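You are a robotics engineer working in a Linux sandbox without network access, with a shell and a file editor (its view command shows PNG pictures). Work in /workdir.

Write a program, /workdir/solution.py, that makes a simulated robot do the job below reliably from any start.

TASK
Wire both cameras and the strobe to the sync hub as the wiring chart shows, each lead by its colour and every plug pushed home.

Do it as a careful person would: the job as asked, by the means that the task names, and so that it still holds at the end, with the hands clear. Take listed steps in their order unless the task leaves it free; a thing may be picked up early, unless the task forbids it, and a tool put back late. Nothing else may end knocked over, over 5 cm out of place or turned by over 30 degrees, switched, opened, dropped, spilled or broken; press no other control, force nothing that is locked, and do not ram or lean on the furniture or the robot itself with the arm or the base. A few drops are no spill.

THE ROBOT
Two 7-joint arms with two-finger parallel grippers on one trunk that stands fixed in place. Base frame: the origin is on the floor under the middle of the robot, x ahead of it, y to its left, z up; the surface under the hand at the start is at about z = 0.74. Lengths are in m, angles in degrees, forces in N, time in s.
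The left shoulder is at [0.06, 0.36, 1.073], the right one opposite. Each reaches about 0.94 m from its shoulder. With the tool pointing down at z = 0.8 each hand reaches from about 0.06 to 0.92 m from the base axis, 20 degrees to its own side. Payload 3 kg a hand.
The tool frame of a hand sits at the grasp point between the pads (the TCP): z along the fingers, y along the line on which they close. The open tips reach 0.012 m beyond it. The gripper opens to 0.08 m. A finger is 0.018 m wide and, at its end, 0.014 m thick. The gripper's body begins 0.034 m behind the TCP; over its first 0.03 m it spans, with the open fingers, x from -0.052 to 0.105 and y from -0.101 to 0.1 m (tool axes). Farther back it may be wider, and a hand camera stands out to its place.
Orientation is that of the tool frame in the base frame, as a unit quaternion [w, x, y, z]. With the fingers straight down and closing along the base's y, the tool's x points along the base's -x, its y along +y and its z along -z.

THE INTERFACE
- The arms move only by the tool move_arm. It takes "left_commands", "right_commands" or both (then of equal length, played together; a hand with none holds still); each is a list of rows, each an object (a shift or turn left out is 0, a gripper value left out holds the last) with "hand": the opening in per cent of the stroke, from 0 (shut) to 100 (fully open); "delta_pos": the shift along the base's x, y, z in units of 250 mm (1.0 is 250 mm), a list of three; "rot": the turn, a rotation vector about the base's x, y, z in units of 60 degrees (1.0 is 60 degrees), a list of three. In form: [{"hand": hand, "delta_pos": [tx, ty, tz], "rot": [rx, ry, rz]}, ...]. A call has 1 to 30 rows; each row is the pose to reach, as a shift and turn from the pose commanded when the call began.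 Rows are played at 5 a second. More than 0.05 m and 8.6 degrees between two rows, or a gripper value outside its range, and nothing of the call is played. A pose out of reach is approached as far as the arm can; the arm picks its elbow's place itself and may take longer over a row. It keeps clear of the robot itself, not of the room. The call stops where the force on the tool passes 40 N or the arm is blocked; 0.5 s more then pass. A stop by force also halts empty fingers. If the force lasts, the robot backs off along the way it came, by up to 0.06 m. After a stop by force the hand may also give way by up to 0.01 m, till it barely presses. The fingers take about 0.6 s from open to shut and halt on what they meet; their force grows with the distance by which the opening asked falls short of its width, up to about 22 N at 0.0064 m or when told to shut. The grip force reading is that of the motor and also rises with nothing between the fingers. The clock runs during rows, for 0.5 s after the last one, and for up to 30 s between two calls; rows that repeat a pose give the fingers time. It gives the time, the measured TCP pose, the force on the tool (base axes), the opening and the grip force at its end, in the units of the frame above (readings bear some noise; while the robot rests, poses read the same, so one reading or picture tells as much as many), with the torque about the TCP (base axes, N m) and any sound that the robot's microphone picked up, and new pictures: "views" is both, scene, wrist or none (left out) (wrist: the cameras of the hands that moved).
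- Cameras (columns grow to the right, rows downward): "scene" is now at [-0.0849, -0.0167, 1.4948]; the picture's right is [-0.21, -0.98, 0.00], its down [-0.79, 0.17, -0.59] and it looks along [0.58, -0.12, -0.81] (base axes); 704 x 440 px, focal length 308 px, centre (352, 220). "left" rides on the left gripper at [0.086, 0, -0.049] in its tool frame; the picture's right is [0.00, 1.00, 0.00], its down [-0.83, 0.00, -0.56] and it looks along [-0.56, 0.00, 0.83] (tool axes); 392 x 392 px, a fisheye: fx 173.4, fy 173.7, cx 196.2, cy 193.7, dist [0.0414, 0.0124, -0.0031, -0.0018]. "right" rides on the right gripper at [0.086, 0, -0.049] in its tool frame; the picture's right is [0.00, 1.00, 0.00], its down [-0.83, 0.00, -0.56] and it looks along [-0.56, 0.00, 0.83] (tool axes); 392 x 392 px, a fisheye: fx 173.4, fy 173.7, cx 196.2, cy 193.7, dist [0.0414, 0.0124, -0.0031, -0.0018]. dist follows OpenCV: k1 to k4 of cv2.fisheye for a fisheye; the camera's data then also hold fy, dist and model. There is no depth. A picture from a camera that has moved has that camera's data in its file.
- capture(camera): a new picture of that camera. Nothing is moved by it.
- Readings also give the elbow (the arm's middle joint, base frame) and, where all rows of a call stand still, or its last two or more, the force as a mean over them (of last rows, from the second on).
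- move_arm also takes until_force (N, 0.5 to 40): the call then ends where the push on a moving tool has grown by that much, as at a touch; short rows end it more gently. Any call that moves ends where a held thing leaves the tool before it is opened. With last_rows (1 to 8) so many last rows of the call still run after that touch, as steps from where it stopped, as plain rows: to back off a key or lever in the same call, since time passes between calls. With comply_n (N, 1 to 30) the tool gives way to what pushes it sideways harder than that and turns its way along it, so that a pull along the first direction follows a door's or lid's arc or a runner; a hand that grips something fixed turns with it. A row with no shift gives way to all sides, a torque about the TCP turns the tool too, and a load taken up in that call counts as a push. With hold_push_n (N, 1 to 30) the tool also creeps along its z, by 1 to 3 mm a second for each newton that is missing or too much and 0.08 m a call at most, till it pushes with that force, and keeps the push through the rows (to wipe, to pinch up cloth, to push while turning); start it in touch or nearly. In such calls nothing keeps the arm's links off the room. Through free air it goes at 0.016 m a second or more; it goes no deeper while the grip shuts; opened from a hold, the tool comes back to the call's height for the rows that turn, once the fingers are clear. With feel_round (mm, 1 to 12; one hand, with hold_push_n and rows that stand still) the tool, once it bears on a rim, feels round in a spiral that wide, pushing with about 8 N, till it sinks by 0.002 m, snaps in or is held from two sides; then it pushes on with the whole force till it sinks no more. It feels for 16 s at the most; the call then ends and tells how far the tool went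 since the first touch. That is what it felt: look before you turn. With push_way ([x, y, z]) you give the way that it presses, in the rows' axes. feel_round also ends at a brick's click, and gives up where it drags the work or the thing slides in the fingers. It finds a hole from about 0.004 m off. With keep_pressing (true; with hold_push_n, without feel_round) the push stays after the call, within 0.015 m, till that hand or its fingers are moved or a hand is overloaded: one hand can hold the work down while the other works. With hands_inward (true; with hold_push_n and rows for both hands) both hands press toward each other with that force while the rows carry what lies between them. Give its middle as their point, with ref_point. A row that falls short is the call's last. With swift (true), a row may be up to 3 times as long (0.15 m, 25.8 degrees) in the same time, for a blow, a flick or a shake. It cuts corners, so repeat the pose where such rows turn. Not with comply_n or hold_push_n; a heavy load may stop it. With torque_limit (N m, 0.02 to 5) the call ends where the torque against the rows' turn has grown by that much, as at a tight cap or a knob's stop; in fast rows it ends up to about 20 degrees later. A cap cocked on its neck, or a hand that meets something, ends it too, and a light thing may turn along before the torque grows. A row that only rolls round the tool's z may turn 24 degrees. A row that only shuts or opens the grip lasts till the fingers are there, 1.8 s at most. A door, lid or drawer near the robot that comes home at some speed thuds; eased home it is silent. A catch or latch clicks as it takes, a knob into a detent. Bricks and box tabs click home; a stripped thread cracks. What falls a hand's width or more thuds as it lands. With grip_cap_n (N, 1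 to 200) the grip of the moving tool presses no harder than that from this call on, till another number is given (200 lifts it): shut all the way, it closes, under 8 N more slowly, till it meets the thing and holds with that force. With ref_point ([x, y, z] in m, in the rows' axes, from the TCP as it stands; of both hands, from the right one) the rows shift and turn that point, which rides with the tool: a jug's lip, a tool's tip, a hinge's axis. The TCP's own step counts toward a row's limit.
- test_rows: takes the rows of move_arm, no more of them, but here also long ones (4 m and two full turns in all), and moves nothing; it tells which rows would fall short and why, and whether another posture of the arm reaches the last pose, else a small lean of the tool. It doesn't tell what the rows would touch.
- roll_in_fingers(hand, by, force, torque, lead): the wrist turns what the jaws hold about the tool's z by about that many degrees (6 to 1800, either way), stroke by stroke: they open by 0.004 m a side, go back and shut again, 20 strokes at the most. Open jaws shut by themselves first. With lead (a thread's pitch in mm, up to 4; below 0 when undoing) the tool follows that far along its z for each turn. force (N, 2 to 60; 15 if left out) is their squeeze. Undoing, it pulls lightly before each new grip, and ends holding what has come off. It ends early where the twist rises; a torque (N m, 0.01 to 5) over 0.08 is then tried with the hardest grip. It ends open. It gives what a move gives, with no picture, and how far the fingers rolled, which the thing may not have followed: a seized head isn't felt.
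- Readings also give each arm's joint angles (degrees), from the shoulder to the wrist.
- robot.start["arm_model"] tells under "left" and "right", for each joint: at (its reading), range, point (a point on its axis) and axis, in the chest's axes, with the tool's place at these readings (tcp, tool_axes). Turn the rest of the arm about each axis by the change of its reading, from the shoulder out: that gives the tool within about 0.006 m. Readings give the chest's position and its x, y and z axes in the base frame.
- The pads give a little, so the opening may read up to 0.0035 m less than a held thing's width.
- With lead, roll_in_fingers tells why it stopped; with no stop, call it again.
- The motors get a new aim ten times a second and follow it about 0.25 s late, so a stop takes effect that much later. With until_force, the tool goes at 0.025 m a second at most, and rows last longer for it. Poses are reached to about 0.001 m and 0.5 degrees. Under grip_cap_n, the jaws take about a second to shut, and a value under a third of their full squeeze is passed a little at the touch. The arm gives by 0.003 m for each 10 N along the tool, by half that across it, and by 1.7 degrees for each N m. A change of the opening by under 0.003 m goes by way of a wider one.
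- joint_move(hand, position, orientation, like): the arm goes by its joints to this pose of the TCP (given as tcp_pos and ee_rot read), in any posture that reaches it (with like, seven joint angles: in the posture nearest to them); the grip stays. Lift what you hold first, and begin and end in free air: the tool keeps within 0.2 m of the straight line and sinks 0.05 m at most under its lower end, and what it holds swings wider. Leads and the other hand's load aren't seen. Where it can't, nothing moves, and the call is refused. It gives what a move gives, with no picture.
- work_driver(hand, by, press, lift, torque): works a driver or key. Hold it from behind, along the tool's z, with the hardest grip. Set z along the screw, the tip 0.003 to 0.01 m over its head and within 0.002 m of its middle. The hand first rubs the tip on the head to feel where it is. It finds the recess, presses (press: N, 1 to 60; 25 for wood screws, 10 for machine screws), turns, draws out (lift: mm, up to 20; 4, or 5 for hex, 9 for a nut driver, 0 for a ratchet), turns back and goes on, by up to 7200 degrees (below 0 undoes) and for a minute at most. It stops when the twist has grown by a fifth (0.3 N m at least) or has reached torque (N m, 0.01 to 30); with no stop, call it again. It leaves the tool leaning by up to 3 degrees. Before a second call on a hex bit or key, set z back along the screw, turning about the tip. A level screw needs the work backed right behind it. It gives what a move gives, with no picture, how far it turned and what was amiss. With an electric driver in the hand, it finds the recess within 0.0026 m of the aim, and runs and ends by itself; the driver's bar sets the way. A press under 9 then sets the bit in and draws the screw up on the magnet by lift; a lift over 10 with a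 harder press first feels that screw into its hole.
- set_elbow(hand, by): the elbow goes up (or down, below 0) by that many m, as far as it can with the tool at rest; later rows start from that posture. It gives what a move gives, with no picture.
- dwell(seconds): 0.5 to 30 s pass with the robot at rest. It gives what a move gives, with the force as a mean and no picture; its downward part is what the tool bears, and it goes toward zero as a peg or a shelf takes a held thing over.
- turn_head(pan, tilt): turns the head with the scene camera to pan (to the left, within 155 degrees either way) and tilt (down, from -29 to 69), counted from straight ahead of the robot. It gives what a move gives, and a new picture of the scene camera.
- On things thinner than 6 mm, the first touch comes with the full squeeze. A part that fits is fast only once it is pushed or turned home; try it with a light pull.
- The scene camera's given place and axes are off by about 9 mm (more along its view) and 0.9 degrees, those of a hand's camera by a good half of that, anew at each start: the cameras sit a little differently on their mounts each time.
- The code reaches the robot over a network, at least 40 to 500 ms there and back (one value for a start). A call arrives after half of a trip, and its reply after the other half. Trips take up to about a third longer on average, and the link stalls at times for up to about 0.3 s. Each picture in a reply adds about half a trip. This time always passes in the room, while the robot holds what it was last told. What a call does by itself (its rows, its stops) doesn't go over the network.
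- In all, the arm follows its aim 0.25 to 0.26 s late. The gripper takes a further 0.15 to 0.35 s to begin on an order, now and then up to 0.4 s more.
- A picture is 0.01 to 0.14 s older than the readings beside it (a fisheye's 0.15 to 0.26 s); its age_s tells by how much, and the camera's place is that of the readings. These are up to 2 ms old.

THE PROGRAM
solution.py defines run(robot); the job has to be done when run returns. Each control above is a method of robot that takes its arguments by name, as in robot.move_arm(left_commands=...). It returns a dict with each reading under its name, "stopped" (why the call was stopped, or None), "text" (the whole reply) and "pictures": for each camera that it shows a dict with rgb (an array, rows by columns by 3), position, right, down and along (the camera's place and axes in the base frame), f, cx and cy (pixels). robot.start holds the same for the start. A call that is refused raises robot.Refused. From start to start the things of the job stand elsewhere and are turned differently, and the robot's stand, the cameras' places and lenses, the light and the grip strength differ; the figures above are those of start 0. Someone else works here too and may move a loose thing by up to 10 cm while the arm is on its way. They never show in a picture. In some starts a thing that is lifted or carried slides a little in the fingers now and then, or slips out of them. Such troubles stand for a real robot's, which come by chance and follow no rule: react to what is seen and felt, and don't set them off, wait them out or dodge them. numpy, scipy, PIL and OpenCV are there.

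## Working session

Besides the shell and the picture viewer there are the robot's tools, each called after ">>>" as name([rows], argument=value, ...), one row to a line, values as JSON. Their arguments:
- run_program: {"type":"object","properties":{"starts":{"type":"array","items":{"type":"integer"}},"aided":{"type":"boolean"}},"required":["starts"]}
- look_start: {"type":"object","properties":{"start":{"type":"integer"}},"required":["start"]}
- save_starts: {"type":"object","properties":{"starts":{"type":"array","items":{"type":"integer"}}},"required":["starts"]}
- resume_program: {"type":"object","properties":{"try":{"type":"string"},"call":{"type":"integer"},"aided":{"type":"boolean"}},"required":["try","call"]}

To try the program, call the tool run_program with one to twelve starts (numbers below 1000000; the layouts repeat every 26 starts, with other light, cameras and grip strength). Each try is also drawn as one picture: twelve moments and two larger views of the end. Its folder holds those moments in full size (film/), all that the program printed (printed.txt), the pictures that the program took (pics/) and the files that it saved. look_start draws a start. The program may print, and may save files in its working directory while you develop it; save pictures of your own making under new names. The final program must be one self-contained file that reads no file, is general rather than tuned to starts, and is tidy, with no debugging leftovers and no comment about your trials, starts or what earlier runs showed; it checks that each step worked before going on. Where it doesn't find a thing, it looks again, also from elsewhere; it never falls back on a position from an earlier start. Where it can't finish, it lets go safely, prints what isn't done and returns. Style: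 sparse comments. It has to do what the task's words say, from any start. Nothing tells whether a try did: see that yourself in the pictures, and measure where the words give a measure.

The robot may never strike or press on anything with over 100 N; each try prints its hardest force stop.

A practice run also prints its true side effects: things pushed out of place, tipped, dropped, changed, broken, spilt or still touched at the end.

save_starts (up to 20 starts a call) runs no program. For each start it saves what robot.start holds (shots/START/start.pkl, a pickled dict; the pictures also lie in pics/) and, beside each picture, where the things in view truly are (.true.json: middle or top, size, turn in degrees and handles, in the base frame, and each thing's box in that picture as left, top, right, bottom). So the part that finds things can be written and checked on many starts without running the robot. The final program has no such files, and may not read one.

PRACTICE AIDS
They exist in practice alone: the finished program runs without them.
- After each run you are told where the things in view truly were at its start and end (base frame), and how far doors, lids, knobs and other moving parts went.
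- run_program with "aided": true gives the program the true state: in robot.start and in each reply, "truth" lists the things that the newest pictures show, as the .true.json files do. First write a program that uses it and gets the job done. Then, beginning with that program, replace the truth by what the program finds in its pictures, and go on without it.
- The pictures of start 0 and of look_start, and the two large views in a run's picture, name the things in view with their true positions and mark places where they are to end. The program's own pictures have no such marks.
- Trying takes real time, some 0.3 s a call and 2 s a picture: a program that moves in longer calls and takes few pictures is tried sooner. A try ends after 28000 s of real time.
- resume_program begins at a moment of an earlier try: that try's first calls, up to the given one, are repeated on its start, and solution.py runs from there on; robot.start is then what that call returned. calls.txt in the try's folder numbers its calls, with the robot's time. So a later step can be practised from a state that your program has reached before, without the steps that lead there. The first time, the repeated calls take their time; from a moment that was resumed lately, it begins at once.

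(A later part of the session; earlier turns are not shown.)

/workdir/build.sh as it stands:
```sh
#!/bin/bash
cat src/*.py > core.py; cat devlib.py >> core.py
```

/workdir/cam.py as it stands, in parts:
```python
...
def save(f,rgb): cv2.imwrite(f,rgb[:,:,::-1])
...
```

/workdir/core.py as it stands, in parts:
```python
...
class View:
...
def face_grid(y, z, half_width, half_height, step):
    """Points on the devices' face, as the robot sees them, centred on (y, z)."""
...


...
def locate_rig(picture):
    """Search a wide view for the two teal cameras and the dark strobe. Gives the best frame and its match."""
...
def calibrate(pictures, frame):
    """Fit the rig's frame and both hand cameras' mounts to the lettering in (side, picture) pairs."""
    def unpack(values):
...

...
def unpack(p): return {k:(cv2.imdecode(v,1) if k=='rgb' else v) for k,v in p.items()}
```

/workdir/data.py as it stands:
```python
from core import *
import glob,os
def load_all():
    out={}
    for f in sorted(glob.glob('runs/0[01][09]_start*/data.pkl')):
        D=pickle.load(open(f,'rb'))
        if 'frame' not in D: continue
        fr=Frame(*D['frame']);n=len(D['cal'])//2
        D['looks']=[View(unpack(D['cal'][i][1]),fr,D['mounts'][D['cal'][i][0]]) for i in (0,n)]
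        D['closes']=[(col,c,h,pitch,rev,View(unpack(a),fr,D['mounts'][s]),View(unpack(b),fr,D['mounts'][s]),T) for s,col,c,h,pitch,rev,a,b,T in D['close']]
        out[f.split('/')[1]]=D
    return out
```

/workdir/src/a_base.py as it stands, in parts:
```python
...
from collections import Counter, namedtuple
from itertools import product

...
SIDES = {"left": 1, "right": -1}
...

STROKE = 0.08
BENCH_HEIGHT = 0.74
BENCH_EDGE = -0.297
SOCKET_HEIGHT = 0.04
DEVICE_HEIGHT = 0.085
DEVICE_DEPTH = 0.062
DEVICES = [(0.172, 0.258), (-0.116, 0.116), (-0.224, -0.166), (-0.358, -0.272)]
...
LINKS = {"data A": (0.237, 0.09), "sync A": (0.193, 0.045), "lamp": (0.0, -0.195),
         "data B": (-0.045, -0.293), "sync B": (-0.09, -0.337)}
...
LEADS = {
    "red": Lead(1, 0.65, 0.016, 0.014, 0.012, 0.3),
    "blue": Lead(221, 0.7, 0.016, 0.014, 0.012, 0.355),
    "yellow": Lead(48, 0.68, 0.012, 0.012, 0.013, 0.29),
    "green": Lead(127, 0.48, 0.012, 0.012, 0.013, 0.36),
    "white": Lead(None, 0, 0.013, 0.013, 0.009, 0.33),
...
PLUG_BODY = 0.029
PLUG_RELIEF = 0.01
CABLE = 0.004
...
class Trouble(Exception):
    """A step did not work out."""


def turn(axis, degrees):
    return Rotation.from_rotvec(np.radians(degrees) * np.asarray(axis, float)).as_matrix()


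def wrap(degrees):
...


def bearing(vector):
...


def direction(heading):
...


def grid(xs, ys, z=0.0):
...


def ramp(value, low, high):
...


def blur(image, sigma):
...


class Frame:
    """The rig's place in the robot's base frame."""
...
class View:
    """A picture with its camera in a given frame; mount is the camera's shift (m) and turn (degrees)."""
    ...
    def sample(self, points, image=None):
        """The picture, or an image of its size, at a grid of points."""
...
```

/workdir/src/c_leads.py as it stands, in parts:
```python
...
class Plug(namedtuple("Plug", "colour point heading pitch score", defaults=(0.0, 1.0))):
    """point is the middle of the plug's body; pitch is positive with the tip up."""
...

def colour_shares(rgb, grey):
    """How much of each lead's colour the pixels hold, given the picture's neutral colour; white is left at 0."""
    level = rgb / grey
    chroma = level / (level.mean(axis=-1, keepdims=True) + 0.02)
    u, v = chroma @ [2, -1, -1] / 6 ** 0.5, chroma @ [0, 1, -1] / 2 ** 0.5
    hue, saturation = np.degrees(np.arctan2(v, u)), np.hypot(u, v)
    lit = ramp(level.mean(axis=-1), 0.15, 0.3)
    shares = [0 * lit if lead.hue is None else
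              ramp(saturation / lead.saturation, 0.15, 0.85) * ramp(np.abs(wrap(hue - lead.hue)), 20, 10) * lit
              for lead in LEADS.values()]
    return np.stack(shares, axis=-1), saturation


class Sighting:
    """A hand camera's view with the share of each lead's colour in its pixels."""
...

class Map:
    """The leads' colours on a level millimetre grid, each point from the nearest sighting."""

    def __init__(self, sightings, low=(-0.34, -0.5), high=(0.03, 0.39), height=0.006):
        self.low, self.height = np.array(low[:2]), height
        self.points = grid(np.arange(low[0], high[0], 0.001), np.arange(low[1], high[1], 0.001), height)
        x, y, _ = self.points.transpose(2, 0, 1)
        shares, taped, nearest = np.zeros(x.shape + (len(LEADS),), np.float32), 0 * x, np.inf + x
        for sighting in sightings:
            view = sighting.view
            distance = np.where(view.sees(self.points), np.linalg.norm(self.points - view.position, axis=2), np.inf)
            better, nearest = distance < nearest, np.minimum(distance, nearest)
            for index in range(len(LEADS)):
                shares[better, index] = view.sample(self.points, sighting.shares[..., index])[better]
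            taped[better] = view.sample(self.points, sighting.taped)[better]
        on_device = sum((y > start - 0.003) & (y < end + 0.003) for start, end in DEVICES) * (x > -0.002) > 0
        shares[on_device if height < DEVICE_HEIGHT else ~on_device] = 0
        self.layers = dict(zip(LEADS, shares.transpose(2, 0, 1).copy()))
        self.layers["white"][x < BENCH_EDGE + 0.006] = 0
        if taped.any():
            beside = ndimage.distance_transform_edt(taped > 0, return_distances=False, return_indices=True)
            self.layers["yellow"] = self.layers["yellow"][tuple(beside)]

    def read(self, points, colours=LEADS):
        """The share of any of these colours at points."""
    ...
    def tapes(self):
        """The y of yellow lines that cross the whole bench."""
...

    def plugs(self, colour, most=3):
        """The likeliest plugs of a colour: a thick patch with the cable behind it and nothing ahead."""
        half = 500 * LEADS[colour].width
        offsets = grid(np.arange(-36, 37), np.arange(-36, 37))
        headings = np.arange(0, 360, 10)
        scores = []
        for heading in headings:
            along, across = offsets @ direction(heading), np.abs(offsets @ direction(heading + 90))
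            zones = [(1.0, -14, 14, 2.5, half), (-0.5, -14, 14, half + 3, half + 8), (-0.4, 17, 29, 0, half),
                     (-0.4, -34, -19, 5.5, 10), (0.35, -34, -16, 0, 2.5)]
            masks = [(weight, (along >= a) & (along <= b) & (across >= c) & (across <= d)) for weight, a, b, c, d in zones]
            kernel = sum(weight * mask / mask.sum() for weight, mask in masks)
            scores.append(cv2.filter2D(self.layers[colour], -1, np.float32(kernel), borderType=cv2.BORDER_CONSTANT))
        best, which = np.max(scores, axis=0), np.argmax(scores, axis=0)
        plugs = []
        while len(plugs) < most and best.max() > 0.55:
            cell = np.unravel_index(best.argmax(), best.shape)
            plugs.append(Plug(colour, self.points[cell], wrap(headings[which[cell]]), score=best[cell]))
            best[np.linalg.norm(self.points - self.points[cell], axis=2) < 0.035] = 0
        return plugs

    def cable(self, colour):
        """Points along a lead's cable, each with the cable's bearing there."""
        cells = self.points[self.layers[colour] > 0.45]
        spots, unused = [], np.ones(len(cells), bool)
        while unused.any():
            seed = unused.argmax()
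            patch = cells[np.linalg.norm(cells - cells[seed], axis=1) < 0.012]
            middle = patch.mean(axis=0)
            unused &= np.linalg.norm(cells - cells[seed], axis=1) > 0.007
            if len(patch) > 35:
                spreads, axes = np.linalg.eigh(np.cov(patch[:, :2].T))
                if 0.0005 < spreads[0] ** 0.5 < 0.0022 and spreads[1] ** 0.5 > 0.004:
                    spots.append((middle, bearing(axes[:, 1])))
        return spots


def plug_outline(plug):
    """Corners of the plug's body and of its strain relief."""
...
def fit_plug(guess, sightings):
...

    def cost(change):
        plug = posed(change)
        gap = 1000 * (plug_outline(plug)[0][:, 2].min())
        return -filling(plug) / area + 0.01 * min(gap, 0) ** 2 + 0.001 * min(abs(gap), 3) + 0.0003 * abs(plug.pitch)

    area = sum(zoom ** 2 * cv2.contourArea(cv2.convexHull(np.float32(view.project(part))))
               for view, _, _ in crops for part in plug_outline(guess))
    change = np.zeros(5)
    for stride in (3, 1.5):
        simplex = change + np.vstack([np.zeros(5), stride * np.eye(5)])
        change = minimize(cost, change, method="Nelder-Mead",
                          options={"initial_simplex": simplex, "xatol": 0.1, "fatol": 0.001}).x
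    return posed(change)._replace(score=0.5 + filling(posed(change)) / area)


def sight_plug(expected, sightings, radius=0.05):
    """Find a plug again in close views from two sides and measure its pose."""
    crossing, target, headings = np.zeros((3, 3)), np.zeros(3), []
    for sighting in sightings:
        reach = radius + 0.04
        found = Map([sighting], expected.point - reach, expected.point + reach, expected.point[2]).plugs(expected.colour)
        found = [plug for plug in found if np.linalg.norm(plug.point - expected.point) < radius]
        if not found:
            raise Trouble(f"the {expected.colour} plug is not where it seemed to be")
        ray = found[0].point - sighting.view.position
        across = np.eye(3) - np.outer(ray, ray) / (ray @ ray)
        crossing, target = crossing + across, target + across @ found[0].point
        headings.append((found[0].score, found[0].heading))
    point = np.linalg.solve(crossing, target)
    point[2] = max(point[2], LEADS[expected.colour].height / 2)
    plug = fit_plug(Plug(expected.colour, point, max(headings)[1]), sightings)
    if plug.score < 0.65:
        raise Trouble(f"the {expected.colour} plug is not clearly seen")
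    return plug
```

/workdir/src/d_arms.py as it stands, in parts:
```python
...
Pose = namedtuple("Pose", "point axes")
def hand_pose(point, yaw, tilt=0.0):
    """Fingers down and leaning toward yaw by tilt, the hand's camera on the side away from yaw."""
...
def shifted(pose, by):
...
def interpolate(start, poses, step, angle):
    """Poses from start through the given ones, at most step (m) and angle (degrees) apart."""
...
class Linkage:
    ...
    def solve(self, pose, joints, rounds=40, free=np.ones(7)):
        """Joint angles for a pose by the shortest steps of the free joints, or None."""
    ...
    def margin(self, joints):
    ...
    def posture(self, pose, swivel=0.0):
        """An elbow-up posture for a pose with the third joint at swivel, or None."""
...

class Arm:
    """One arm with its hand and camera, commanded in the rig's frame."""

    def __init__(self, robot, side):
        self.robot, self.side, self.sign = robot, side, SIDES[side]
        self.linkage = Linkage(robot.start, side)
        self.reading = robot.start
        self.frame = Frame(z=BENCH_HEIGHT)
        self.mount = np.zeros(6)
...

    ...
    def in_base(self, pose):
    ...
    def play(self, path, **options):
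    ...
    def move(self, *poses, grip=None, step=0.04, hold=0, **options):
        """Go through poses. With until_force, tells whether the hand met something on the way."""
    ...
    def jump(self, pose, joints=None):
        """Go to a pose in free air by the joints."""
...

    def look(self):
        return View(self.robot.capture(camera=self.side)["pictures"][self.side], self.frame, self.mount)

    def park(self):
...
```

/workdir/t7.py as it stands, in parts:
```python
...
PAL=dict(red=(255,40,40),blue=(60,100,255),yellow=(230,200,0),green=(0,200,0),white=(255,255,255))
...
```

View /workdir/v/a.png

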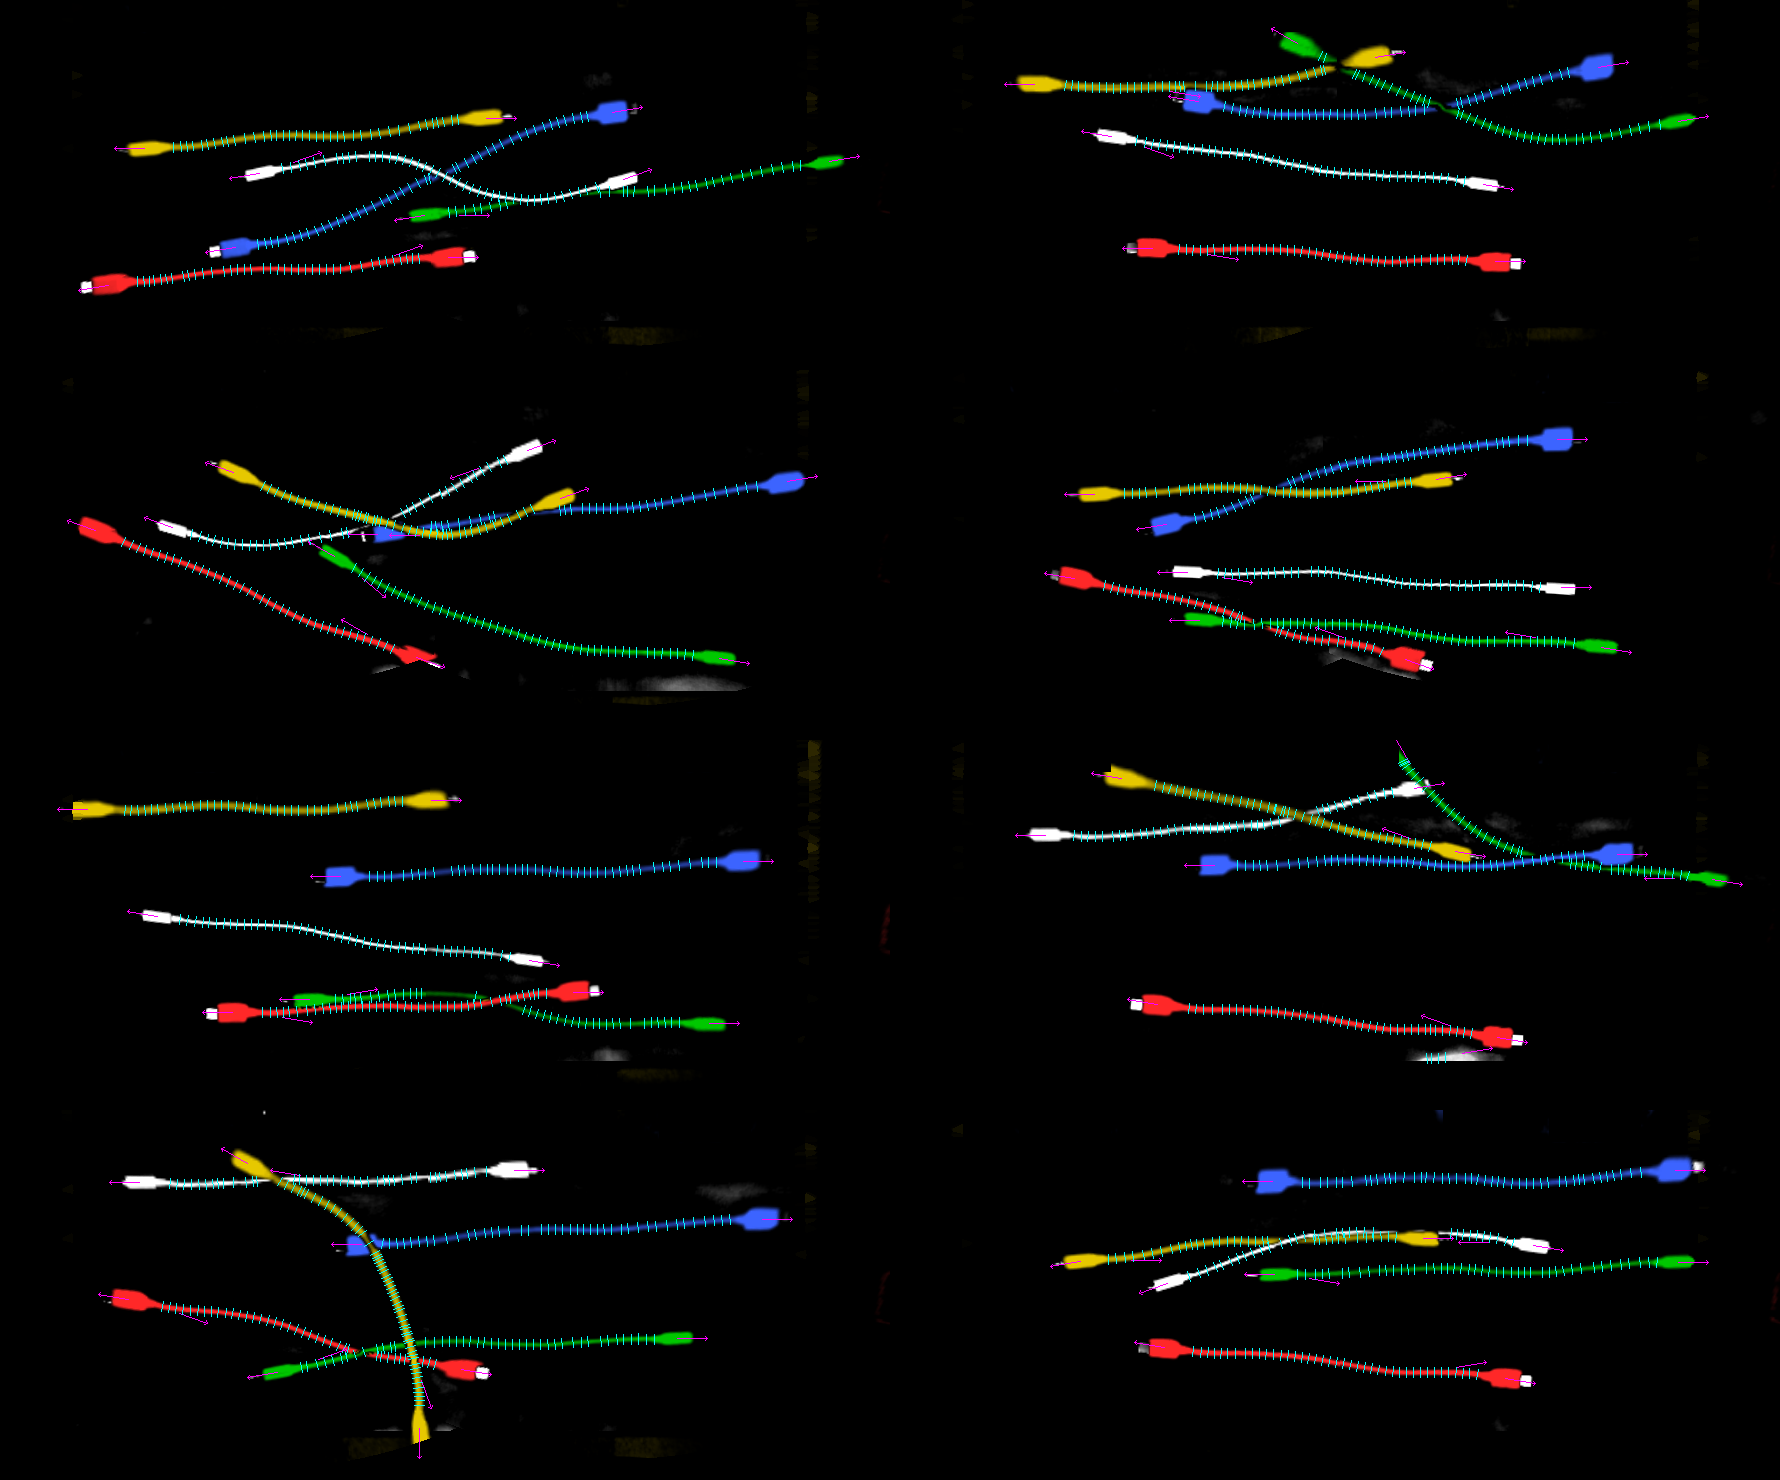

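```bash
cd /workdir && python - <<'E'
s=open('src/c_leads.py').read()
a=s.index("    def plugs(self, colour");b=s.index("    def cable(self")
s=s[:a]+'''    def plugs(self, colour, least=0.75):
        """The plugs of a colour, the likeliest first."""
        layer, points = blur(self.layers[colour], 0.6)[::2, ::2], self.points[::2, ::2]
        scores = [cv2.filter2D(layer, -1, pattern, borderType=cv2.BORDER_CONSTANT) for pattern in plug_patterns(colour)]
        best, which = np.max(scores, axis=0), np.argmax(scores, axis=0)
        plugs = []
        while best.max() > least:
            cell = np.unravel_index(best.argmax(), best.shape)
            plugs.append(Plug(colour, points[cell], wrap(10.0 * which[cell]), score=best[cell]))
            best[np.linalg.norm(points - points[cell], axis=2) < 0.035] = 0
        return plugs

'''+s[b:]
s=s.replace('''class Map:
''','''@lru_cache(maxsize=None)
def plug_patterns(colour):
    """For every 10 degrees, 2 mm filters for a thick patch with a cable behind it and nothing ahead."""
    half = 500 * LEADS[colour].width
    zones = [(1.0, -14, 14, 2.5, half), (-0.5, -14, 14, half + 3, half + 8), (-0.4, 17, 29, 0, half),
             (-0.4, -34, -19, 5.5, 10), (0.35, -34, -16, 0, 2.5)]
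    offsets = grid(*2 * [np.arange(-36.75, 37, 0.5)])
    patterns = []
    for heading in range(0, 360, 10):
        along, across = offsets @ direction(heading), np.abs(offsets @ direction(heading + 90))
        masks = [(weight, (along > a) & (along < b) & (across > c) & (across < d)) for weight, a, b, c, d in zones]
        fine = sum(weight * mask / mask.sum() for weight, mask in masks)
        patterns.append(np.float32(fine.reshape(37, 4, 37, 4).sum(axis=(1, 3))))
    return patterns


class Map:
''')
s=s.replace("""        on_device = sum((y > start - 0.003) & (y < end + 0.003) for start, end in DEVICES) * (x > -0.002) > 0
        shares[on_device if height < DEVICE_HEIGHT else ~on_device] = 0
""","""        shares[(support(self.points) > 0) != (height > DEVICE_HEIGHT)] = 0
""")
s=s.replace('''def colour_shares(''','''def support(points):
    """The height of the bench or device under points."""
    x, y = points[..., 0], points[..., 1]
    in_row = (x > -0.002) & (x < DEVICE_DEPTH)
    return DEVICE_HEIGHT * in_row * sum((y > start - 0.003) & (y < end + 0.003) for start, end in DEVICES)


def colour_shares(''')
s=s.replace("""        gap = 1000 * (plug_outline(plug)[0][:, 2].min())
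""","""        gap = 1000 * (plug_outline(plug)[0][:, 2].min() - floor)
""").replace("""    change = np.zeros(5)
    for stride""","""    floor, change = support(guess.point) * (guess.point[2] > DEVICE_HEIGHT), np.zeros(5)
    for stride""")
s=s.replace("""        found = Map([sighting], expected.point - reach, expected.point + reach, expected.point[2]).plugs(expected.colour)
        found = [plug for plug in found if np.linalg.norm(plug.point - expected.point) < radius]
""","""        nearby = Map([sighting], expected.point - reach, expected.point + reach, expected.point[2])
        found = [plug for plug in nearby.plugs(expected.colour, 0.6)
                 if np.linalg.norm(plug.point - expected.point) < radius]
""")
open('src/c_leads.py','w').write(s)
s=open('src/a_base.py').read()
s=s.replace("from itertools import","from functools import lru_cache, partial\nfrom itertools import")
open('src/a_base.py','w').write(s)

s=open('src/d_arms.py').read()
s=s.replace('''

class Arm:''','''
    def strain(self, joints, poses):
        """How awkward it is to go through poses from a posture; inf where it cannot be done."""
        strain = 0
        for pose in interpolate(poses[0], poses, 0.025, 6):
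            after = self.solve(pose, joints, rounds=5)
            if after is None or self.margin(after) < 3 or after[3] < 38:
                return np.inf
            strain += np.sum(((after - joints) / 25) ** 2) + ramp(self.margin(after), 20, 3) + ramp(after[3], 55, 38)
            joints = after
        return strain


class Arm:''')
s=s.replace('''    def look(self):''','''    def plan(self, poses):
        """The least awkward posture at the first pose for going through all of them, and its strain."""
        poses = [self.in_base(pose) for pose in poses]
        choices = [(np.inf, None)]
        if min(self.sign * pose.point[1] for pose in poses) > -0.3:
            for swivel in (0, 25, -25, 50):
                joints = self.linkage.posture(poses[0], swivel)
                if joints is not None:
                    choices.append((self.linkage.strain(joints, poses) + abs(swivel) / 25, joints))
        return min(choices, key=lambda choice: choice[0])

    def look(self):''')
open('src/d_arms.py','w').write(s)
E
cat > src/e_hand.py <<'E'


# Room for the hand

@lru_cache(maxsize=None)
def hand_outline(opening):
    """Points on the hand's bar, rear block and camera, and on its fingers, in tool axes."""
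    bar = [[side * (0.016 + 0.25 * (back - 0.034) * (1 - abs(y) / 0.1)), y, -back]
           for side, y, back in product((-1, 1), np.linspace(-0.101, 0.101, 17), (0.034, 0.05, 0.065, 0.08))]
    block = list(product((-0.052, -0.035), (-0.017, 0, 0.017), (-0.048, -0.065, -0.08)))
    camera = list(product(np.linspace(0.03, 0.105, 6), (-0.016, 0.016), (-0.034, -0.06, -0.08)))
    fingers = [[x, side * (opening / 2 + y), z] for x, side, (y, z)
               in product((-0.009, 0.009), (-1, 1), ((0, 0.012), (0.014, 0.012), (0.025, -0.02)))]
    return np.array(bar + block + camera), np.array(fingers)


def clearance(pose, opening, filled):
    """The hand's distance from the devices, the plugs in the filled sockets and the things beside the rig."""
    body, fingers = (pose.point + points @ pose.axes.T for points in hand_outline(round(opening, 3)))
    boxes = [(0, DEVICE_DEPTH, low, high, DEVICE_HEIGHT) for low, high in DEVICES]
    boxes += [(-PLUG_BODY - PLUG_RELIEF, 0, y - 0.008, y + 0.008, SOCKET_HEIGHT) for y in filled]
    boxes += [(-1, 1, 0.39, 1, 0.04), (-1, 1, -1, -0.5, 0.02), (0.135, 1, -1, 1, 0.3)]
    near, far, right, left, top = np.array(boxes).T
    x, y, z = np.vstack([body, fingers]).T[..., None]
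    gaps = np.maximum.reduce([near - x, x - far, right - y, y - left, z - top])
    return min(gaps.min(), body[:, 2].min() - 0.014)


def finger_reach(tilt):
    """How far the fingertips' lowest edge lies below the TCP."""
    return 0.012 * np.cos(np.radians(tilt)) + 0.009 * abs(np.sin(np.radians(tilt)))


def patch(pose, along, across):
    """Points under the fingertips' middle, spread along the tool's x and y."""
    offsets = grid(along, across, 0.012).reshape(-1, 3)
    return pose.point + offsets @ pose.axes.T


def finger_prints(pose, opening):
    across = opening / 2 + np.arange(0, 0.0151, 0.003)
    return patch(pose, np.linspace(-0.01, 0.01, 6), np.concatenate([across, -across]))


class Grasp(namedtuple("Grasp", "flipped lean offset")):
    """How a hand sits on a plug.

    The hand's camera is over the tip if flipped, else over the cable. The fingers lean toward
    the tip by lean, and offset leads from the plug's middle to the TCP in the plug's axes.
    """

    def pose(self, plug):
        tilt = self.lean + plug.pitch
        return hand_pose(plug.point + plug.axes @ self.offset, plug.heading + 180 * self.flipped,
                         -tilt if self.flipped else tilt)


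def grasps(plug, filled):
    """The ways in which the hand can take a plug where it lies."""
    lead, found = LEADS[plug.colour], []
    for flipped in (False, True):
        for lean in (6, 13, 2):
            above = finger_reach(lean + plug.pitch) + 0.002 - lead.height / 2
            grasp = Grasp(flipped, lean, np.array([-0.004, 0, above]))
            if clearance(grasp.pose(plug), lead.width + FINGER_PLAY, filled) > 0.003:
                found.append(grasp)
                break
    return found


def close_views(pose):
    """Two hand poses whose camera looks down at a pose's TCP from either side."""
    yaw = bearing(-pose.axes[:, 0])
    middle = pose.point + 0.075 * direction(yaw)
    middle[2] = max(pose.point[2] + 0.07, 0.105)
    poses = [hand_pose(middle + side * direction(yaw + 90), yaw) for side in (-0.035, 0.035)]
    excess = max(0, max(pose.point[0] for pose in poses) - 0.02)
    return [shifted(pose, -excess * X) for pose in poses]
E
cat > src/f_job.py <<'E'


# The job

def socket_plug(colour, y):
    return Plug(colour, np.array([-PLUG_BODY / 2, y, SOCKET_HEIGHT]), 0.0)


def others(colour):
    return [other for other in LEADS if other != colour]


class Job:
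    def __init__(self, robot):
        self.robot = robot
        self.arms = [Arm(robot, side) for side in SIDES]
        self.sockets = {}
        self.home = set()
        self.tapes = ()
        self.bench = None
        self.loose = {}
        self.setbacks = []

    # Looking

    def survey(self):
        """Find the rig and the chart with the head camera, then measure the rig with both hands."""
        for arm in self.arms:
            arm.park()
        for pan, tilt in ((0, 50), (12, 44), (-12, 44), (0, 58)):
            picture = self.robot.turn_head(pan=pan, tilt=tilt)["pictures"]["scene"]
            frame, match = locate_rig(picture)
            try:
                if match < 0.35:
                    raise Trouble("the devices are not in view")
                self.sockets = read_chart(picture, frame)
                frame, mounts = calibrate([entry for arm in self.arms for entry in self.scan_faces(arm, frame)], frame)
            except Trouble as trouble:
                print(f"Looking again: {trouble}.")
                continue
            for arm in self.arms:
                arm.frame, arm.mount = frame, mounts[arm.side]
            return
        raise Trouble("the devices or the chart were not found")

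    def scan_faces(self, arm, frame):
        arm.frame = frame
        views = [(-0.055, 0.03, 0, 8), (-0.07, 0, 45, 5), (-0.055, -0.12, 0, 8), (-0.07, -0.03, -45, 5),
                 (-0.1, -0.06, -85, 0)]
        arm.jump(hand_pose([-0.11, LOOKOUTS[arm.side], 0.19], 0))
        pictures = []
        for x, outward, yaw, tilt in views:
            arm.move(hand_pose([x, LOOKOUTS[arm.side] + arm.sign * outward, 0.12], arm.sign * yaw, tilt), hold=2)
            pictures.append((arm.side, arm.look().picture))
        arm.move(shifted(arm.pose, 0.05 * Z))
        arm.park()
        return pictures

    def look_from(self, x, outward=0.0):
        """Both hands' views from above the bench."""
        for arm in sorted(self.arms, key=lambda arm: arm.pose.point[2]):
            arm.jump(hand_pose([x, LOOKOUTS[arm.side] + arm.sign * outward, 0.19], 0, -4))
        return [Sighting(arm.look(), self.tapes) for arm in self.arms]

    def take_stock(self):
        """See which plugs are in their sockets and where the others lie."""
        sightings = self.look_from(-0.125)
        if self.bench is None:
            self.tapes = Map(sightings, height=0).tapes()
            sightings = [Sighting(sighting.view, self.tapes) for sighting in sightings]
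        self.bench = Map(sightings)
        for colour, sockets in self.sockets.items():
            self.home -= {y for y in sockets if socket_share(colour, y, sightings) < 0.25}
            self.loose[colour] = self.bench.plugs(colour)[:len(self.vacant(colour))]
        missing = [colour for colour in LEADS if len(self.loose[colour]) < len(self.vacant(colour))]
        if missing:
            sightings = self.look_from(-0.04, -0.02)
            for colour, height in product(missing, (0.007, DEVICE_HEIGHT + 0.007)):
                known = self.loose[colour]
                known += [plug for plug in Map(sightings, high=(DEVICE_DEPTH, 0.39), height=height).plugs(colour)
                          if all(np.linalg.norm(plug.point - other.point) > 0.05 for other in known)]
                del known[len(self.vacant(colour)):]

    def vacant(self, colour):
        return [y for y in self.sockets[colour] if y not in self.home]

    # Choosing

    def other_end(self, plug):
        """Where the cable ends that starts at this plug, as far as known."""
        ends = [np.array([-PLUG_BODY - PLUG_RELIEF, y, SOCKET_HEIGHT]) for y in self.sockets[plug.colour] if y in self.home]
        ends += [other.point for other in self.loose[plug.colour] if np.linalg.norm(other.point - plug.point) > 0.03]
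        return ends[0] if ends else plug.point - LEADS[plug.colour].length * direction(plug.heading)

    def socket_for(self, plug):
        """The lead's left end goes to its left socket, so that the cable makes a plain loop."""
        vacant = self.vacant(plug.colour)
        return max(vacant) if plug.point[1] > self.other_end(plug)[1] else min(vacant)

    def crowding(self, plug):
        """How much of other leads lies on a plug or where the fingers go."""
        across = np.arange(-0.024, 0.0241, 0.002)
        points = plug.point + grid(np.arange(-0.016, 0.0161, 0.002), across) @ plug.axes.T
        return np.average(self.bench.read(points, others(plug.colour)).mean(axis=0), weights=0.03 - np.abs(across))

    def is_under(self, colour):
        """Whether a lead that still has to be moved lies across this one."""
        movable = [other for other in others(colour) if self.vacant(other)]
        for point, along in self.bench.cable(colour):
            ahead = point + np.outer([-0.014, -0.01, -0.007, 0.007, 0.01, 0.014], direction(along))
            if np.any((self.bench.read(ahead, [colour]) < 0.25) & (self.bench.read(ahead, movable) > 0.6)):
                return True
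        return False

    def failures(self, action, point):
        return sum(name == action.__name__ and np.linalg.norm(point - place) < 0.04 for name, place in self.setbacks)

    def options(self):
        """What could be done next, as (action, plug), the most promising first."""
        ranked = []
        for colour, plugs in self.loose.items():
            vacant = self.vacant(colour)
            under = bool(vacant) and self.is_under(colour)
            for plug in plugs:
                if not grasps(plug, self.home):
                    ranked.append((-10 + under + 5 * plug.point[0], self.draw_out, plug))
                    continue
                socket = socket_plug(colour, self.socket_for(plug)).point
                drag = max(0, np.linalg.norm(self.other_end(plug) - socket) - LEADS[colour].length)
                cost = 25 * self.crowding(plug) + 2 * under + 5 * plug.point[0] * -1 + 5 * drag - (len(vacant) == 1)
                ranked += [(cost, self.plug_in, plug), (cost + 1.5, self.move_closer, plug), (5, self.draw_out, plug)]
            if len(plugs) < len(vacant):
                ranked += [(4, self.draw_out, plug) for plug in self.hidden_end(colour)]
        ranked = [(cost + 3 * self.failures(action, plug.point), action, plug) for cost, action, plug in ranked]
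        return [entry[1:] for entry in sorted(ranked, key=lambda entry: entry[0])]

    def hidden_end(self, colour):
        """A guess at an unseen plug: past the piece of cable that is farthest from the known end."""
        spots = self.bench.cable(colour)
        if not spots:
            return []
        known = [plug.point for plug in self.loose[colour]]
        known += [socket_plug(colour, y).point for y in self.sockets[colour] if y in self.home]
        origin = known[0] if known else spots[0][0]
        point, along = max(spots, key=lambda spot: np.linalg.norm(spot[0] - origin))
        heading = along if (point - origin) @ direction(along) > 0 else along + 180
        return [Plug(colour, point + 0.03 * direction(heading), heading, score=0)]

    def free_place(self, plug, y):
        """The clearest place for a plug on the open bench, near y."""
        def cost(point):
            return 2 * self.crowding(plug._replace(point=point, pitch=0)) + 0.7 * abs(point[1] - y) + 0.4 * abs(point[0] + 0.15)

        places = grid(np.arange(-0.25, -0.134, 0.005), np.clip(y + np.arange(-0.03, 0.031, 0.015), -0.4, 0.3), 0.007)
        return min(places.reshape(-1, 3), key=cost)

    def choose_arm(self, routes):
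        """Of (poses, label) pairs, the one that an arm can follow best: arm, first posture, poses and label."""
        plans = [(*arm.plan(poses), arm, poses, label) for arm in self.arms for poses, label in routes]
        if not plans or min(plan[0] for plan in plans) == np.inf:
            raise Unfeasible
        _, joints, arm, poses, label = min(plans, key=lambda plan: plan[0])
        return arm, joints, poses, label

    # Handling

    def approach(self, arm, pose, joints, grip):
        for other in self.arms:
            if other is not arm:
                other.park()
        arm.jump(pose, joints)
        arm.grip = grip

    def hover(self, pose):
        """A pose above the open bench from which to go to another."""
        return hand_pose([min(pose.point[0], -0.11), pose.point[1], 0.16], bearing(-pose.axes[:, 0]))

    def carry_route(self, plug, grasp, goal):
        """Hand poses that lift a plug and bring it over goal, turning it the way that keeps its cable uncurled."""
        end = self.other_end(plug)
        natural = 90 if self.socket_for(plug) == max(self.sockets[plug.colour]) else -90
        chord = natural + wrap(bearing(plug.point - end) - natural)
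        heading = chord + wrap(plug.heading - chord)
        height = max(plug.point[2] + 0.025, 0.066)
        stops = [plug.point * [1, 1, 0] + height * Z, goal.point * [1, 1, 0] + 0.066 * Z]
        if plug.point[2] > DEVICE_HEIGHT:
            stops.insert(1, np.array([-0.08, plug.point[1], height]))
        elif np.linalg.norm(end - goal.point) > LEADS[plug.colour].length + 0.03 and len(self.vacant(plug.colour)) == 2:
            stops.insert(1, np.array([-0.19, goal.point[1] + 0.03 * np.sign(goal.point[1] - end[1]), height]))
        shares = np.linspace(0, 1, 7)
        points = np.array([np.interp(shares, np.linspace(0, 1, len(stops)), line) for line in np.transpose(stops)]).T
        return [grasp.pose(Plug(plug.colour, point, heading + share ** (len(stops) - 1) * (goal.heading - heading),
                                plug.pitch * (share == 0))) for point, share in zip(points, shares)]

    def fetch(self, plug, goal):
        """Take a plug and bring it to a goal pose. Gives the arm and its grasp."""
        lead = LEADS[plug.colour]
        routes = []
        for grasp in grasps(plug, self.home):
            pose = grasp.pose(plug)
            routes.append(([self.hover(pose), *close_views(pose), pose, *self.carry_route(plug, grasp, goal),
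                            grasp.pose(goal), shifted(grasp.pose(goal), 0.03 * X)], grasp.flipped))
        arm, joints, poses, flipped = self.choose_arm(routes)
        self.approach(arm, poses[0], joints, lead.width + FINGER_PLAY)
        sightings = []
        for pose in poses[1:3]:
            arm.move(pose, hold=2)
            sightings.append(Sighting(arm.look(), self.tapes))
        plug = sight_plug(plug, sightings)
        grasp = next((grasp for grasp in grasps(plug, self.home) if grasp.flipped == flipped), None)
        if grasp is None:
            raise Trouble(f"there is no room to take the {plug.colour} plug")
        grasp = self.grip_plug(arm, plug, grasp, sightings)
        route = self.carry_route(plug, grasp, goal)
        arm.move(route[0], step=0.02)
        arm.move(*route[1:], step=0.025)
        if arm.opening < lead.width - 0.003:
            raise Trouble(f"the {plug.colour} plug slipped out")
        return arm, grasp

    def grip_plug(self, arm, plug, grasp, sightings):
        """Shut the fingers on a plug, passing over a cable that lies beside it. Gives the grasp as it is."""
        lead = LEADS[plug.colour]
        pose = grasp.pose(plug)
        maps = [Map([sighting], plug.point - 0.04, plug.point + 0.04, plug.point[2] - 0.003) for sighting in sightings]
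        beside = max(np.percentile(nearby.read(finger_prints(pose, lead.width), others(plug.colour)), 93) for nearby in maps)
        if beside > 0.5:
            pose = shifted(pose, 0.0022 * Z)
        above = Pose(pose.point * [1, 1, 0] + Z * arm.pose.point[2], pose.axes)
        arm.move(above, shifted(pose, 0.018 * Z), step=0.03, hold=1)
        self.set_down(arm, pose, f"the {plug.colour} plug")
        arm.move(grip=0, hold=2)
        if abs(arm.opening - (lead.width - 0.0004)) > 0.0012:
            raise Trouble(f"the fingers do not hold the {plug.colour} plug squarely ({1000 * arm.opening:.1f} mm)")
        return grasp._replace(offset=(arm.pose.point - plug.point) @ plug.axes * [1, 0, 1])

    def set_down(self, arm, pose, what):
        """Lower the open fingers gently round something."""
        if arm.move(pose, step=0.003, until_force=3):
            if arm.pose.point[2] > pose.point[2] + 0.003:
                raise Trouble(f"something is in the way at {what}")
            arm.move(shifted(arm.pose, 0.0005 * Z))

    def let_go(self, arm):
        """Open a little and rise clear of the devices."""
        arm.move(grip=min(max(arm.opening + 0.007, arm.grip), STROKE), hold=2)
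        point, axes = arm.pose
        arm.move(Pose(np.array([point[0], point[1], max(point[2] + 0.02, 0.115)]), axes),
                 Pose(np.array([min(point[0], -0.09), point[1], max(point[2] + 0.02, 0.15)]), axes), step=0.03)

    def plug_in(self, plug):
        y, lead = self.socket_for(plug), LEADS[plug.colour]
        seated = socket_plug(plug.colour, y)
        before = seated._replace(point=seated.point - (lead.pin + 0.012) * X)
        arm, grasp = self.fetch(plug, before)
        arm.move(grasp.pose(before), shifted(grasp.pose(before), 0.007 * X), step=0.015, hold=1)
        if not self.push_home(arm, grasp.pose(seated)):
            arm.move(grasp.pose(before), step=0.01)
            self.lay_down(arm, grasp, plug._replace(point=self.free_place(before, y), heading=0.0))
            raise Trouble(f"the {plug.colour} plug did not go home")
        self.home.add(y)
        self.let_go(arm)
        print(f"The {plug.colour} plug is home, {len(self.home)} of 10.")

    def push_home(self, arm, seat):
        """Feel a held plug into its socket and tell whether it has latched."""
        arm.move(shifted(seat, 0.003 * X), step=0.003, until_force=6)
        snapped = "snap" in arm.reading["text"]
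        for width in (4, 7):
            arm.play([arm.pose] * 4, hold_push_n=15, push_way=arm.frame.axes[:, 0].tolist(), feel_round=width)
            snapped |= "snap" in arm.reading["text"]
            if snapped:
                return True
            if abs(arm.pose.point[0] - seat.point[0]) < 0.003:
                return arm.move(shifted(arm.pose, -0.003 * X), step=0.0004, until_force=3)
        return False

    def lay_down(self, arm, grasp, plug):
        pose = grasp.pose(plug._replace(pitch=0.0))
        arm.move(Pose(arm.pose.point * [1, 1, 0] + 0.073 * Z, arm.pose.axes), shifted(pose, 0.06 * Z),
                 shifted(pose, 0.012 * Z), step=0.025)
        arm.move(pose, step=0.003, until_force=3)
        self.let_go(arm)

    def move_closer(self, plug):
        """Lay a plug down nearer to its socket, where another grasp or arm can take it."""
        y = self.socket_for(plug)
        goal = plug._replace(heading=45.0 if y == max(self.sockets[plug.colour]) else -45.0, pitch=0.0)
        for share in (1, 0.6, 0.3):
            goal = goal._replace(point=self.free_place(goal, plug.point[1] + share * (y - plug.point[1])))
            try:
                self.lay_down(*self.fetch(plug, goal), goal)
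                return
            except Unfeasible:
                continue
        raise Unfeasible

    def pinches(self, plug):
        """Hand poses with the plug's cable between the fingertips, however aslant: (cost, pose, opening, skew)."""
        anchors = [np.array([-0.04, y, 0]) for y in self.sockets[plug.colour] if y in self.home]
        found = []
        for point, along in self.bench.cable(plug.colour):
            distance = np.linalg.norm(point - plug.point)
            if distance < 0.038 or any(np.linalg.norm(point - anchor) < 0.1 for anchor in anchors):
                continue
            for skew, flip, tilt in product(range(-70, 71, 10), (0, 180), (0, 14)):
                opening = (0.01 + 0.018 * abs(np.sin(np.radians(skew)))) / np.cos(np.radians(skew)) + 0.003
                opening = min(opening, STROKE)
                pose = hand_pose(point * [1, 1, 0], along + skew + flip, tilt)
                pose = shifted(pose, -0.012 * pose.axes[:, 2] * [1, 1, 0] + (finger_reach(tilt) + 0.0005) * Z)
                if clearance(pose, opening, self.home) > 0.003:
                    span = np.linspace(-1, 1, 31) * (opening / 2 + 0.014)
                    foreign = self.bench.read(patch(pose, np.linspace(-0.012, 0.012, 7), span), others(plug.colour))
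                    blocked = self.bench.read(finger_prints(pose, opening + 0.004), [plug.colour])
                    cost = distance + 0.0004 * (abs(skew) + tilt) + 2 * foreign.mean() + 2 * blocked.mean()
                    found.append((cost + 0.06 * self.failures(self.pinches, pose.point), pose, opening, skew))
        return sorted(found, key=lambda entry: entry[0])

    def draw_out(self, plug):
        """Bring a plug that cannot be taken onto the open bench by its cable."""
        place = self.free_place(plug, plug.point[1])
        for cost, pose, opening, skew in [pinch for pinch in self.pinches(plug) if pinch[0] < 0.3][:12]:
            lever, pull = (pose.point - plug.point) * [1, 1, 0], (place - plug.point) * [1, 1, 0]
            stiff = ramp(np.linalg.norm(lever), 0.16, 0.06)
            end = place + stiff * lever + (1 - stiff) * np.linalg.norm(lever) * pull / (np.linalg.norm(pull) + 1e-6)
            end = np.clip(end, [-0.26, -0.42, pose.point[2] + 0.003], [-0.125, 0.32, pose.point[2] + 0.003])
            down = Pose(end, turn(Z, -skew) @ pose.axes)
            route = [self.hover(pose), shifted(pose, 0.09 * Z), pose, shifted(pose, 0.03 * Z),
                     Pose(end + 0.03 * Z, pose.axes), shifted(down, 0.03 * Z), down]
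            try:
                arm, joints, _, _ = self.choose_arm([(route, None)])
            except Unfeasible:
                continue
            self.setbacks.append(("pinches", pose.point))
            self.approach(arm, route[0], joints, opening)
            arm.move(route[1], shifted(pose, 0.015 * Z), step=0.03, hold=1)
            self.set_down(arm, pose, f"the {plug.colour} cable")
            arm.move(grip=0, hold=3)
            if not 0.001 < arm.opening < CABLE + 0.003:
                raise Trouble(f"the fingers did not catch the {plug.colour} cable ({1000 * arm.opening:.1f} mm)")
            arm.move(*route[3:], step=0.02)
            arm.move(grip=0.018)
            self.let_go(arm)
            print(f"The {plug.colour} lead is drawn out.")
            return
        self.rake(plug)

    def rake(self, plug):
        """Set the shut fingertips behind a cable that runs close to the devices and pull it away from them."""
        found = []
        for point, along in self.bench.cable(plug.colour):
            for behind in (0.009, 0.0115, 0.014):
                pose = hand_pose([point[0] + behind, point[1], finger_reach(14) + 0.0005], 0, 14)
                if point[0] > -0.08 and clearance(pose, 0, self.home) > 0.002:
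                    cost = np.linalg.norm(point - plug.point) + self.bench.read(finger_prints(pose, 0)).mean() - 10 * behind
                    cost -= 5 * min(clearance(pose, 0, self.home), 0.008)
                    found.append((cost + 0.1 * self.failures(self.rake, pose.point), pose))
        if not found:
            raise Unfeasible
        pose = min(found, key=lambda entry: entry[0])[1]
        end = Pose(np.array([-0.09, *pose.point[1:]]), pose.axes)
        arm, joints, route, _ = self.choose_arm([([self.hover(pose), shifted(pose, 0.09 * Z), pose, end], None)])
        self.setbacks.append(("rake", pose.point))
        self.approach(arm, route[0], joints, 0)
        arm.move(route[1], hold=1)
        arm.move(shifted(pose, 0.015 * Z), step=0.012, hold=1)
        self.set_down(arm, pose, f"the {plug.colour} cable")
        arm.move(Pose(np.array([*end.point[:2], arm.pose.point[2]]), end.axes), step=0.01)
        self.let_go(arm)
        print(f"The {plug.colour} lead is raked out.")

    # The whole

    def step(self):
        """Do the most promising thing that can be done."""
        for action, plug in self.options():
            try:
                action(plug)
            except Unfeasible:
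                continue
            except Trouble as trouble:
                print(f"Setback: {trouble}.")
                self.setbacks.append((action.__name__, plug.point))
                self.clear_hands()
            return
        raise Trouble("no way is found to go on")

    def clear_hands(self):
        for arm in self.arms:
            if arm.pose.point[2] < 0.14:
                self.let_go(arm)

    def work(self):
        self.survey()
        for _ in range(60):
            self.take_stock()
            if len(self.home) == 10:
                return
            self.step()


def run(robot):
    job = Job(robot)
    try:
        job.work()
    except Trouble as trouble:
        print(f"Giving up: {trouble}.")
    job.clear_hands()
    for arm in job.arms:
        arm.park()
    undone = [colour for colour in LEADS if colour not in job.sockets or job.vacant(colour)]
    print(f"Not wired: {', '.join(undone)}." if undone else "All five leads are wired.")
E
python - <<'E'
s=open('/workdir/src/a_base.py').read()
s=s.replace("STROKE = 0.08\n","STROKE = 0.08\nFINGER_PLAY = 0.007\nLOOKOUTS = {\"left\": 0.13, \"right\": -0.23}\n\n")
s=s.replace('''    """A step did not work out."""
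''','''    """A step did not work out."""


class Unfeasible(Exception):
    """A step cannot be planned; nothing has moved."""
''')
open('/workdir/src/a_base.py','w').write(s)
s=open('/workdir/src/c_leads.py').read()
s+='''

def socket_share(colour, y, sightings):
    """How much of a colour shows where the top of a plug in the socket at y would be."""
    top = grid(np.linspace(-0.026, -0.004, 8), y + np.linspace(-0.003, 0.003, 3), SOCKET_HEIGHT + 0.004)
    sighting = min(sightings, key=lambda sighting: abs(sighting.view.position[1] - y))
    return sighting.view.sample(top, sighting.shares[..., list(LEADS).index(colour)]).mean()


def read_chart(picture, frame):
    """Each lead's sockets. The chart behind the devices draws them in their order, camera A on the left."""
    view = View(picture, frame)
    grey = np.median(view.sample(grid(np.linspace(-0.28, -0.02, 30), np.linspace(-0.4, 0.3, 60))), axis=(0, 1))
    board = face_grid(0, 0.13, 0.42, 0.11, 0.001) + 0.22 * X
    rgb = view.sample(board)
    paper = ndimage.grey_closing((rgb / grey).mean(axis=2), size=21) > 1.15
    shares, _ = colour_shares(rgb, grey)
    places = {}
    for index, colour in enumerate(LEADS):
        ink = paper & (shares[..., index] > 0.3)
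        places[colour] = np.median(board[ink][:, 1]) if ink.sum() > 100 else None
    sockets = {"white": LINKS["lamp"]}
    for kind, pair in (("data", ["red", "blue"]), ("sync", ["yellow", "green"])):
        if any(places[colour] is None for colour in pair):
            raise Trouble("the wiring chart cannot be read")
        right, left = sorted(pair, key=places.get)
        sockets.update({left: LINKS[f"{kind} A"], right: LINKS[f"{kind} B"]})
    return sockets
'''
open('/workdir/src/c_leads.py','w').write(s)
E
./build.sh; cat > t8.py <<'E'
from data import *
import cam
ims=[]
for k,D in load_all().items():
    p=unpack(D['scene']);f=Frame(*D['rough'])
    try: print(k,{c:v[0] for c,v in read_chart(p,f).items()})
    except Trouble as e: print(k,e)
    view=View(p,f);grey = np.median(view.sample(grid(np.linspace(-0.28, -0.02, 30), np.linspace(-0.4, 0.3, 60))), axis=(0, 1))
    board = face_grid(0, 0.13, 0.42, 0.11, 0.001) + 0.22 * X;rgb=view.sample(board)
    paper = ndimage.grey_closing((rgb / grey).mean(axis=2), size=21) > 1.15
    sh,_=colour_shares(rgb,grey)
    from t7 import PAL
    m=sum(((sh[...,i]>.3)&paper)[...,None]*np.array(PAL[c]) for i,c in enumerate(LEADS))+paper[...,None]*40
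    ims.append(np.hstack([rgb,m]).clip(0,255).astype(np.uint8))
cam.save('v/a.png',cv2.resize(np.vstack(ims),None,fx=.7,fy=.7,interpolation=cv2.INTER_AREA))
E
python t8.py; python t7.py | grep start | cut -c1-200
```

```text
009_start27 the wiring chart cannot be read
009_start28 {'white': 0.0, 'red': 0.237, 'blue': -0.045, 'yellow': 0.193, 'green': -0.09}
010_start13 {'white': 0.0, 'red': 0.237, 'blue': -0.045, 'yellow': 0.193, 'green': -0.09}
010_start16 {'white': 0.0, 'red': 0.237, 'blue': -0.045, 'yellow': 0.193, 'green': -0.09}
010_start17 {'white': 0.0, 'red': 0.237, 'blue': -0.045, 'yellow': 0.193, 'green': -0.09}
010_start24 {'white': 0.0, 'red': 0.237, 'blue': -0.045, 'yellow': 0.193, 'green': -0.09}
010_start5 {'white': 0.0, 'red': 0.237, 'blue': -0.045, 'yellow': 0.193, 'green': -0.09}
010_start7 {'white': 0.0, 'red': 0.237, 'blue': -0.045, 'yellow': 0.193, 'green': -0.09}
009_start27 [-0.422  0.322] 4.6  r1.23/7/-4 r1.16/2/6 b1.17/3/2 b1.13/2/1 y1.11/1/-5 y1.09/2/-5 g1.02/1/3 g0.89/4/3 w0.98/1/-2 w0.96/2/4
009_start28 [-0.423  0.322] 4.2  r1.23/3/2 r1.23/2/2 b1.19/2/-1 b1.13/3/2 y1.16/3/1 y1.11/3/1 g1.06/3/-4 g0.98/2/-0 w1.02/5/-2 w0.95/2/-3
010_start13 [-0.423  0.322] 4.2  r1.24/5/2 r0.97/4/0 b1.20/3/3 y1.19/1/-2 y1.15/3/4 g1.10/1/0 g1.07/1/-5 w1.14/2/-2 w0.86/4/-4
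010_start16 [-0.422  0.321] 4.2  r1.22/2/3 r1.18/5/-7 b1.21/2/-1 b1.18/4/-4 y1.14/2/-4 y1.13/2/5 g1.09/1/-6 g1.03/4/-5 w0.91/2/3 w0.88/1/3
010_start17 [-0.424  0.322] 4.7  r1.24/2/-0 r1.19/2/-6 b1.16/3/-2 b1.16/2/-2 y1.18/1/-1 y1.10/1/-1 g1.12/2/-2 g1.08/1/-0 w0.87/3/-3 w0.84/1/-3
010_start24 [-0.422  0.321] 4.4  r1.27/2/-5 r1.21/3/-5 b1.20/3/-3 b1.15/3/-2 y1.20/2/4 y1.10/3/-0 g1.04/5/-0 w1.04/2/-0 w0.99/6/2
010_start5 [-0.421  0.322] 4.5  r1.27/4/-1 r1.23/6/-2 b1.18/2/-1 b0.87/2/-5 y1.18/2/-4 y1.15/8/-1 g1.07/3/-1 g1.01/3/-3 w1.11/4/-2 w1.04/5/0
010_start7 [-0.423  0.322] 4.3  r1.24/3/-5 r1.22/2/-5 b1.12/3/-2 b1.10/2/-3 y1.11/1/4 y1.08/1/3 g1.02/2/-2 g0.99/2/-2 w1.13/1/-1 w0.94/2/3
```

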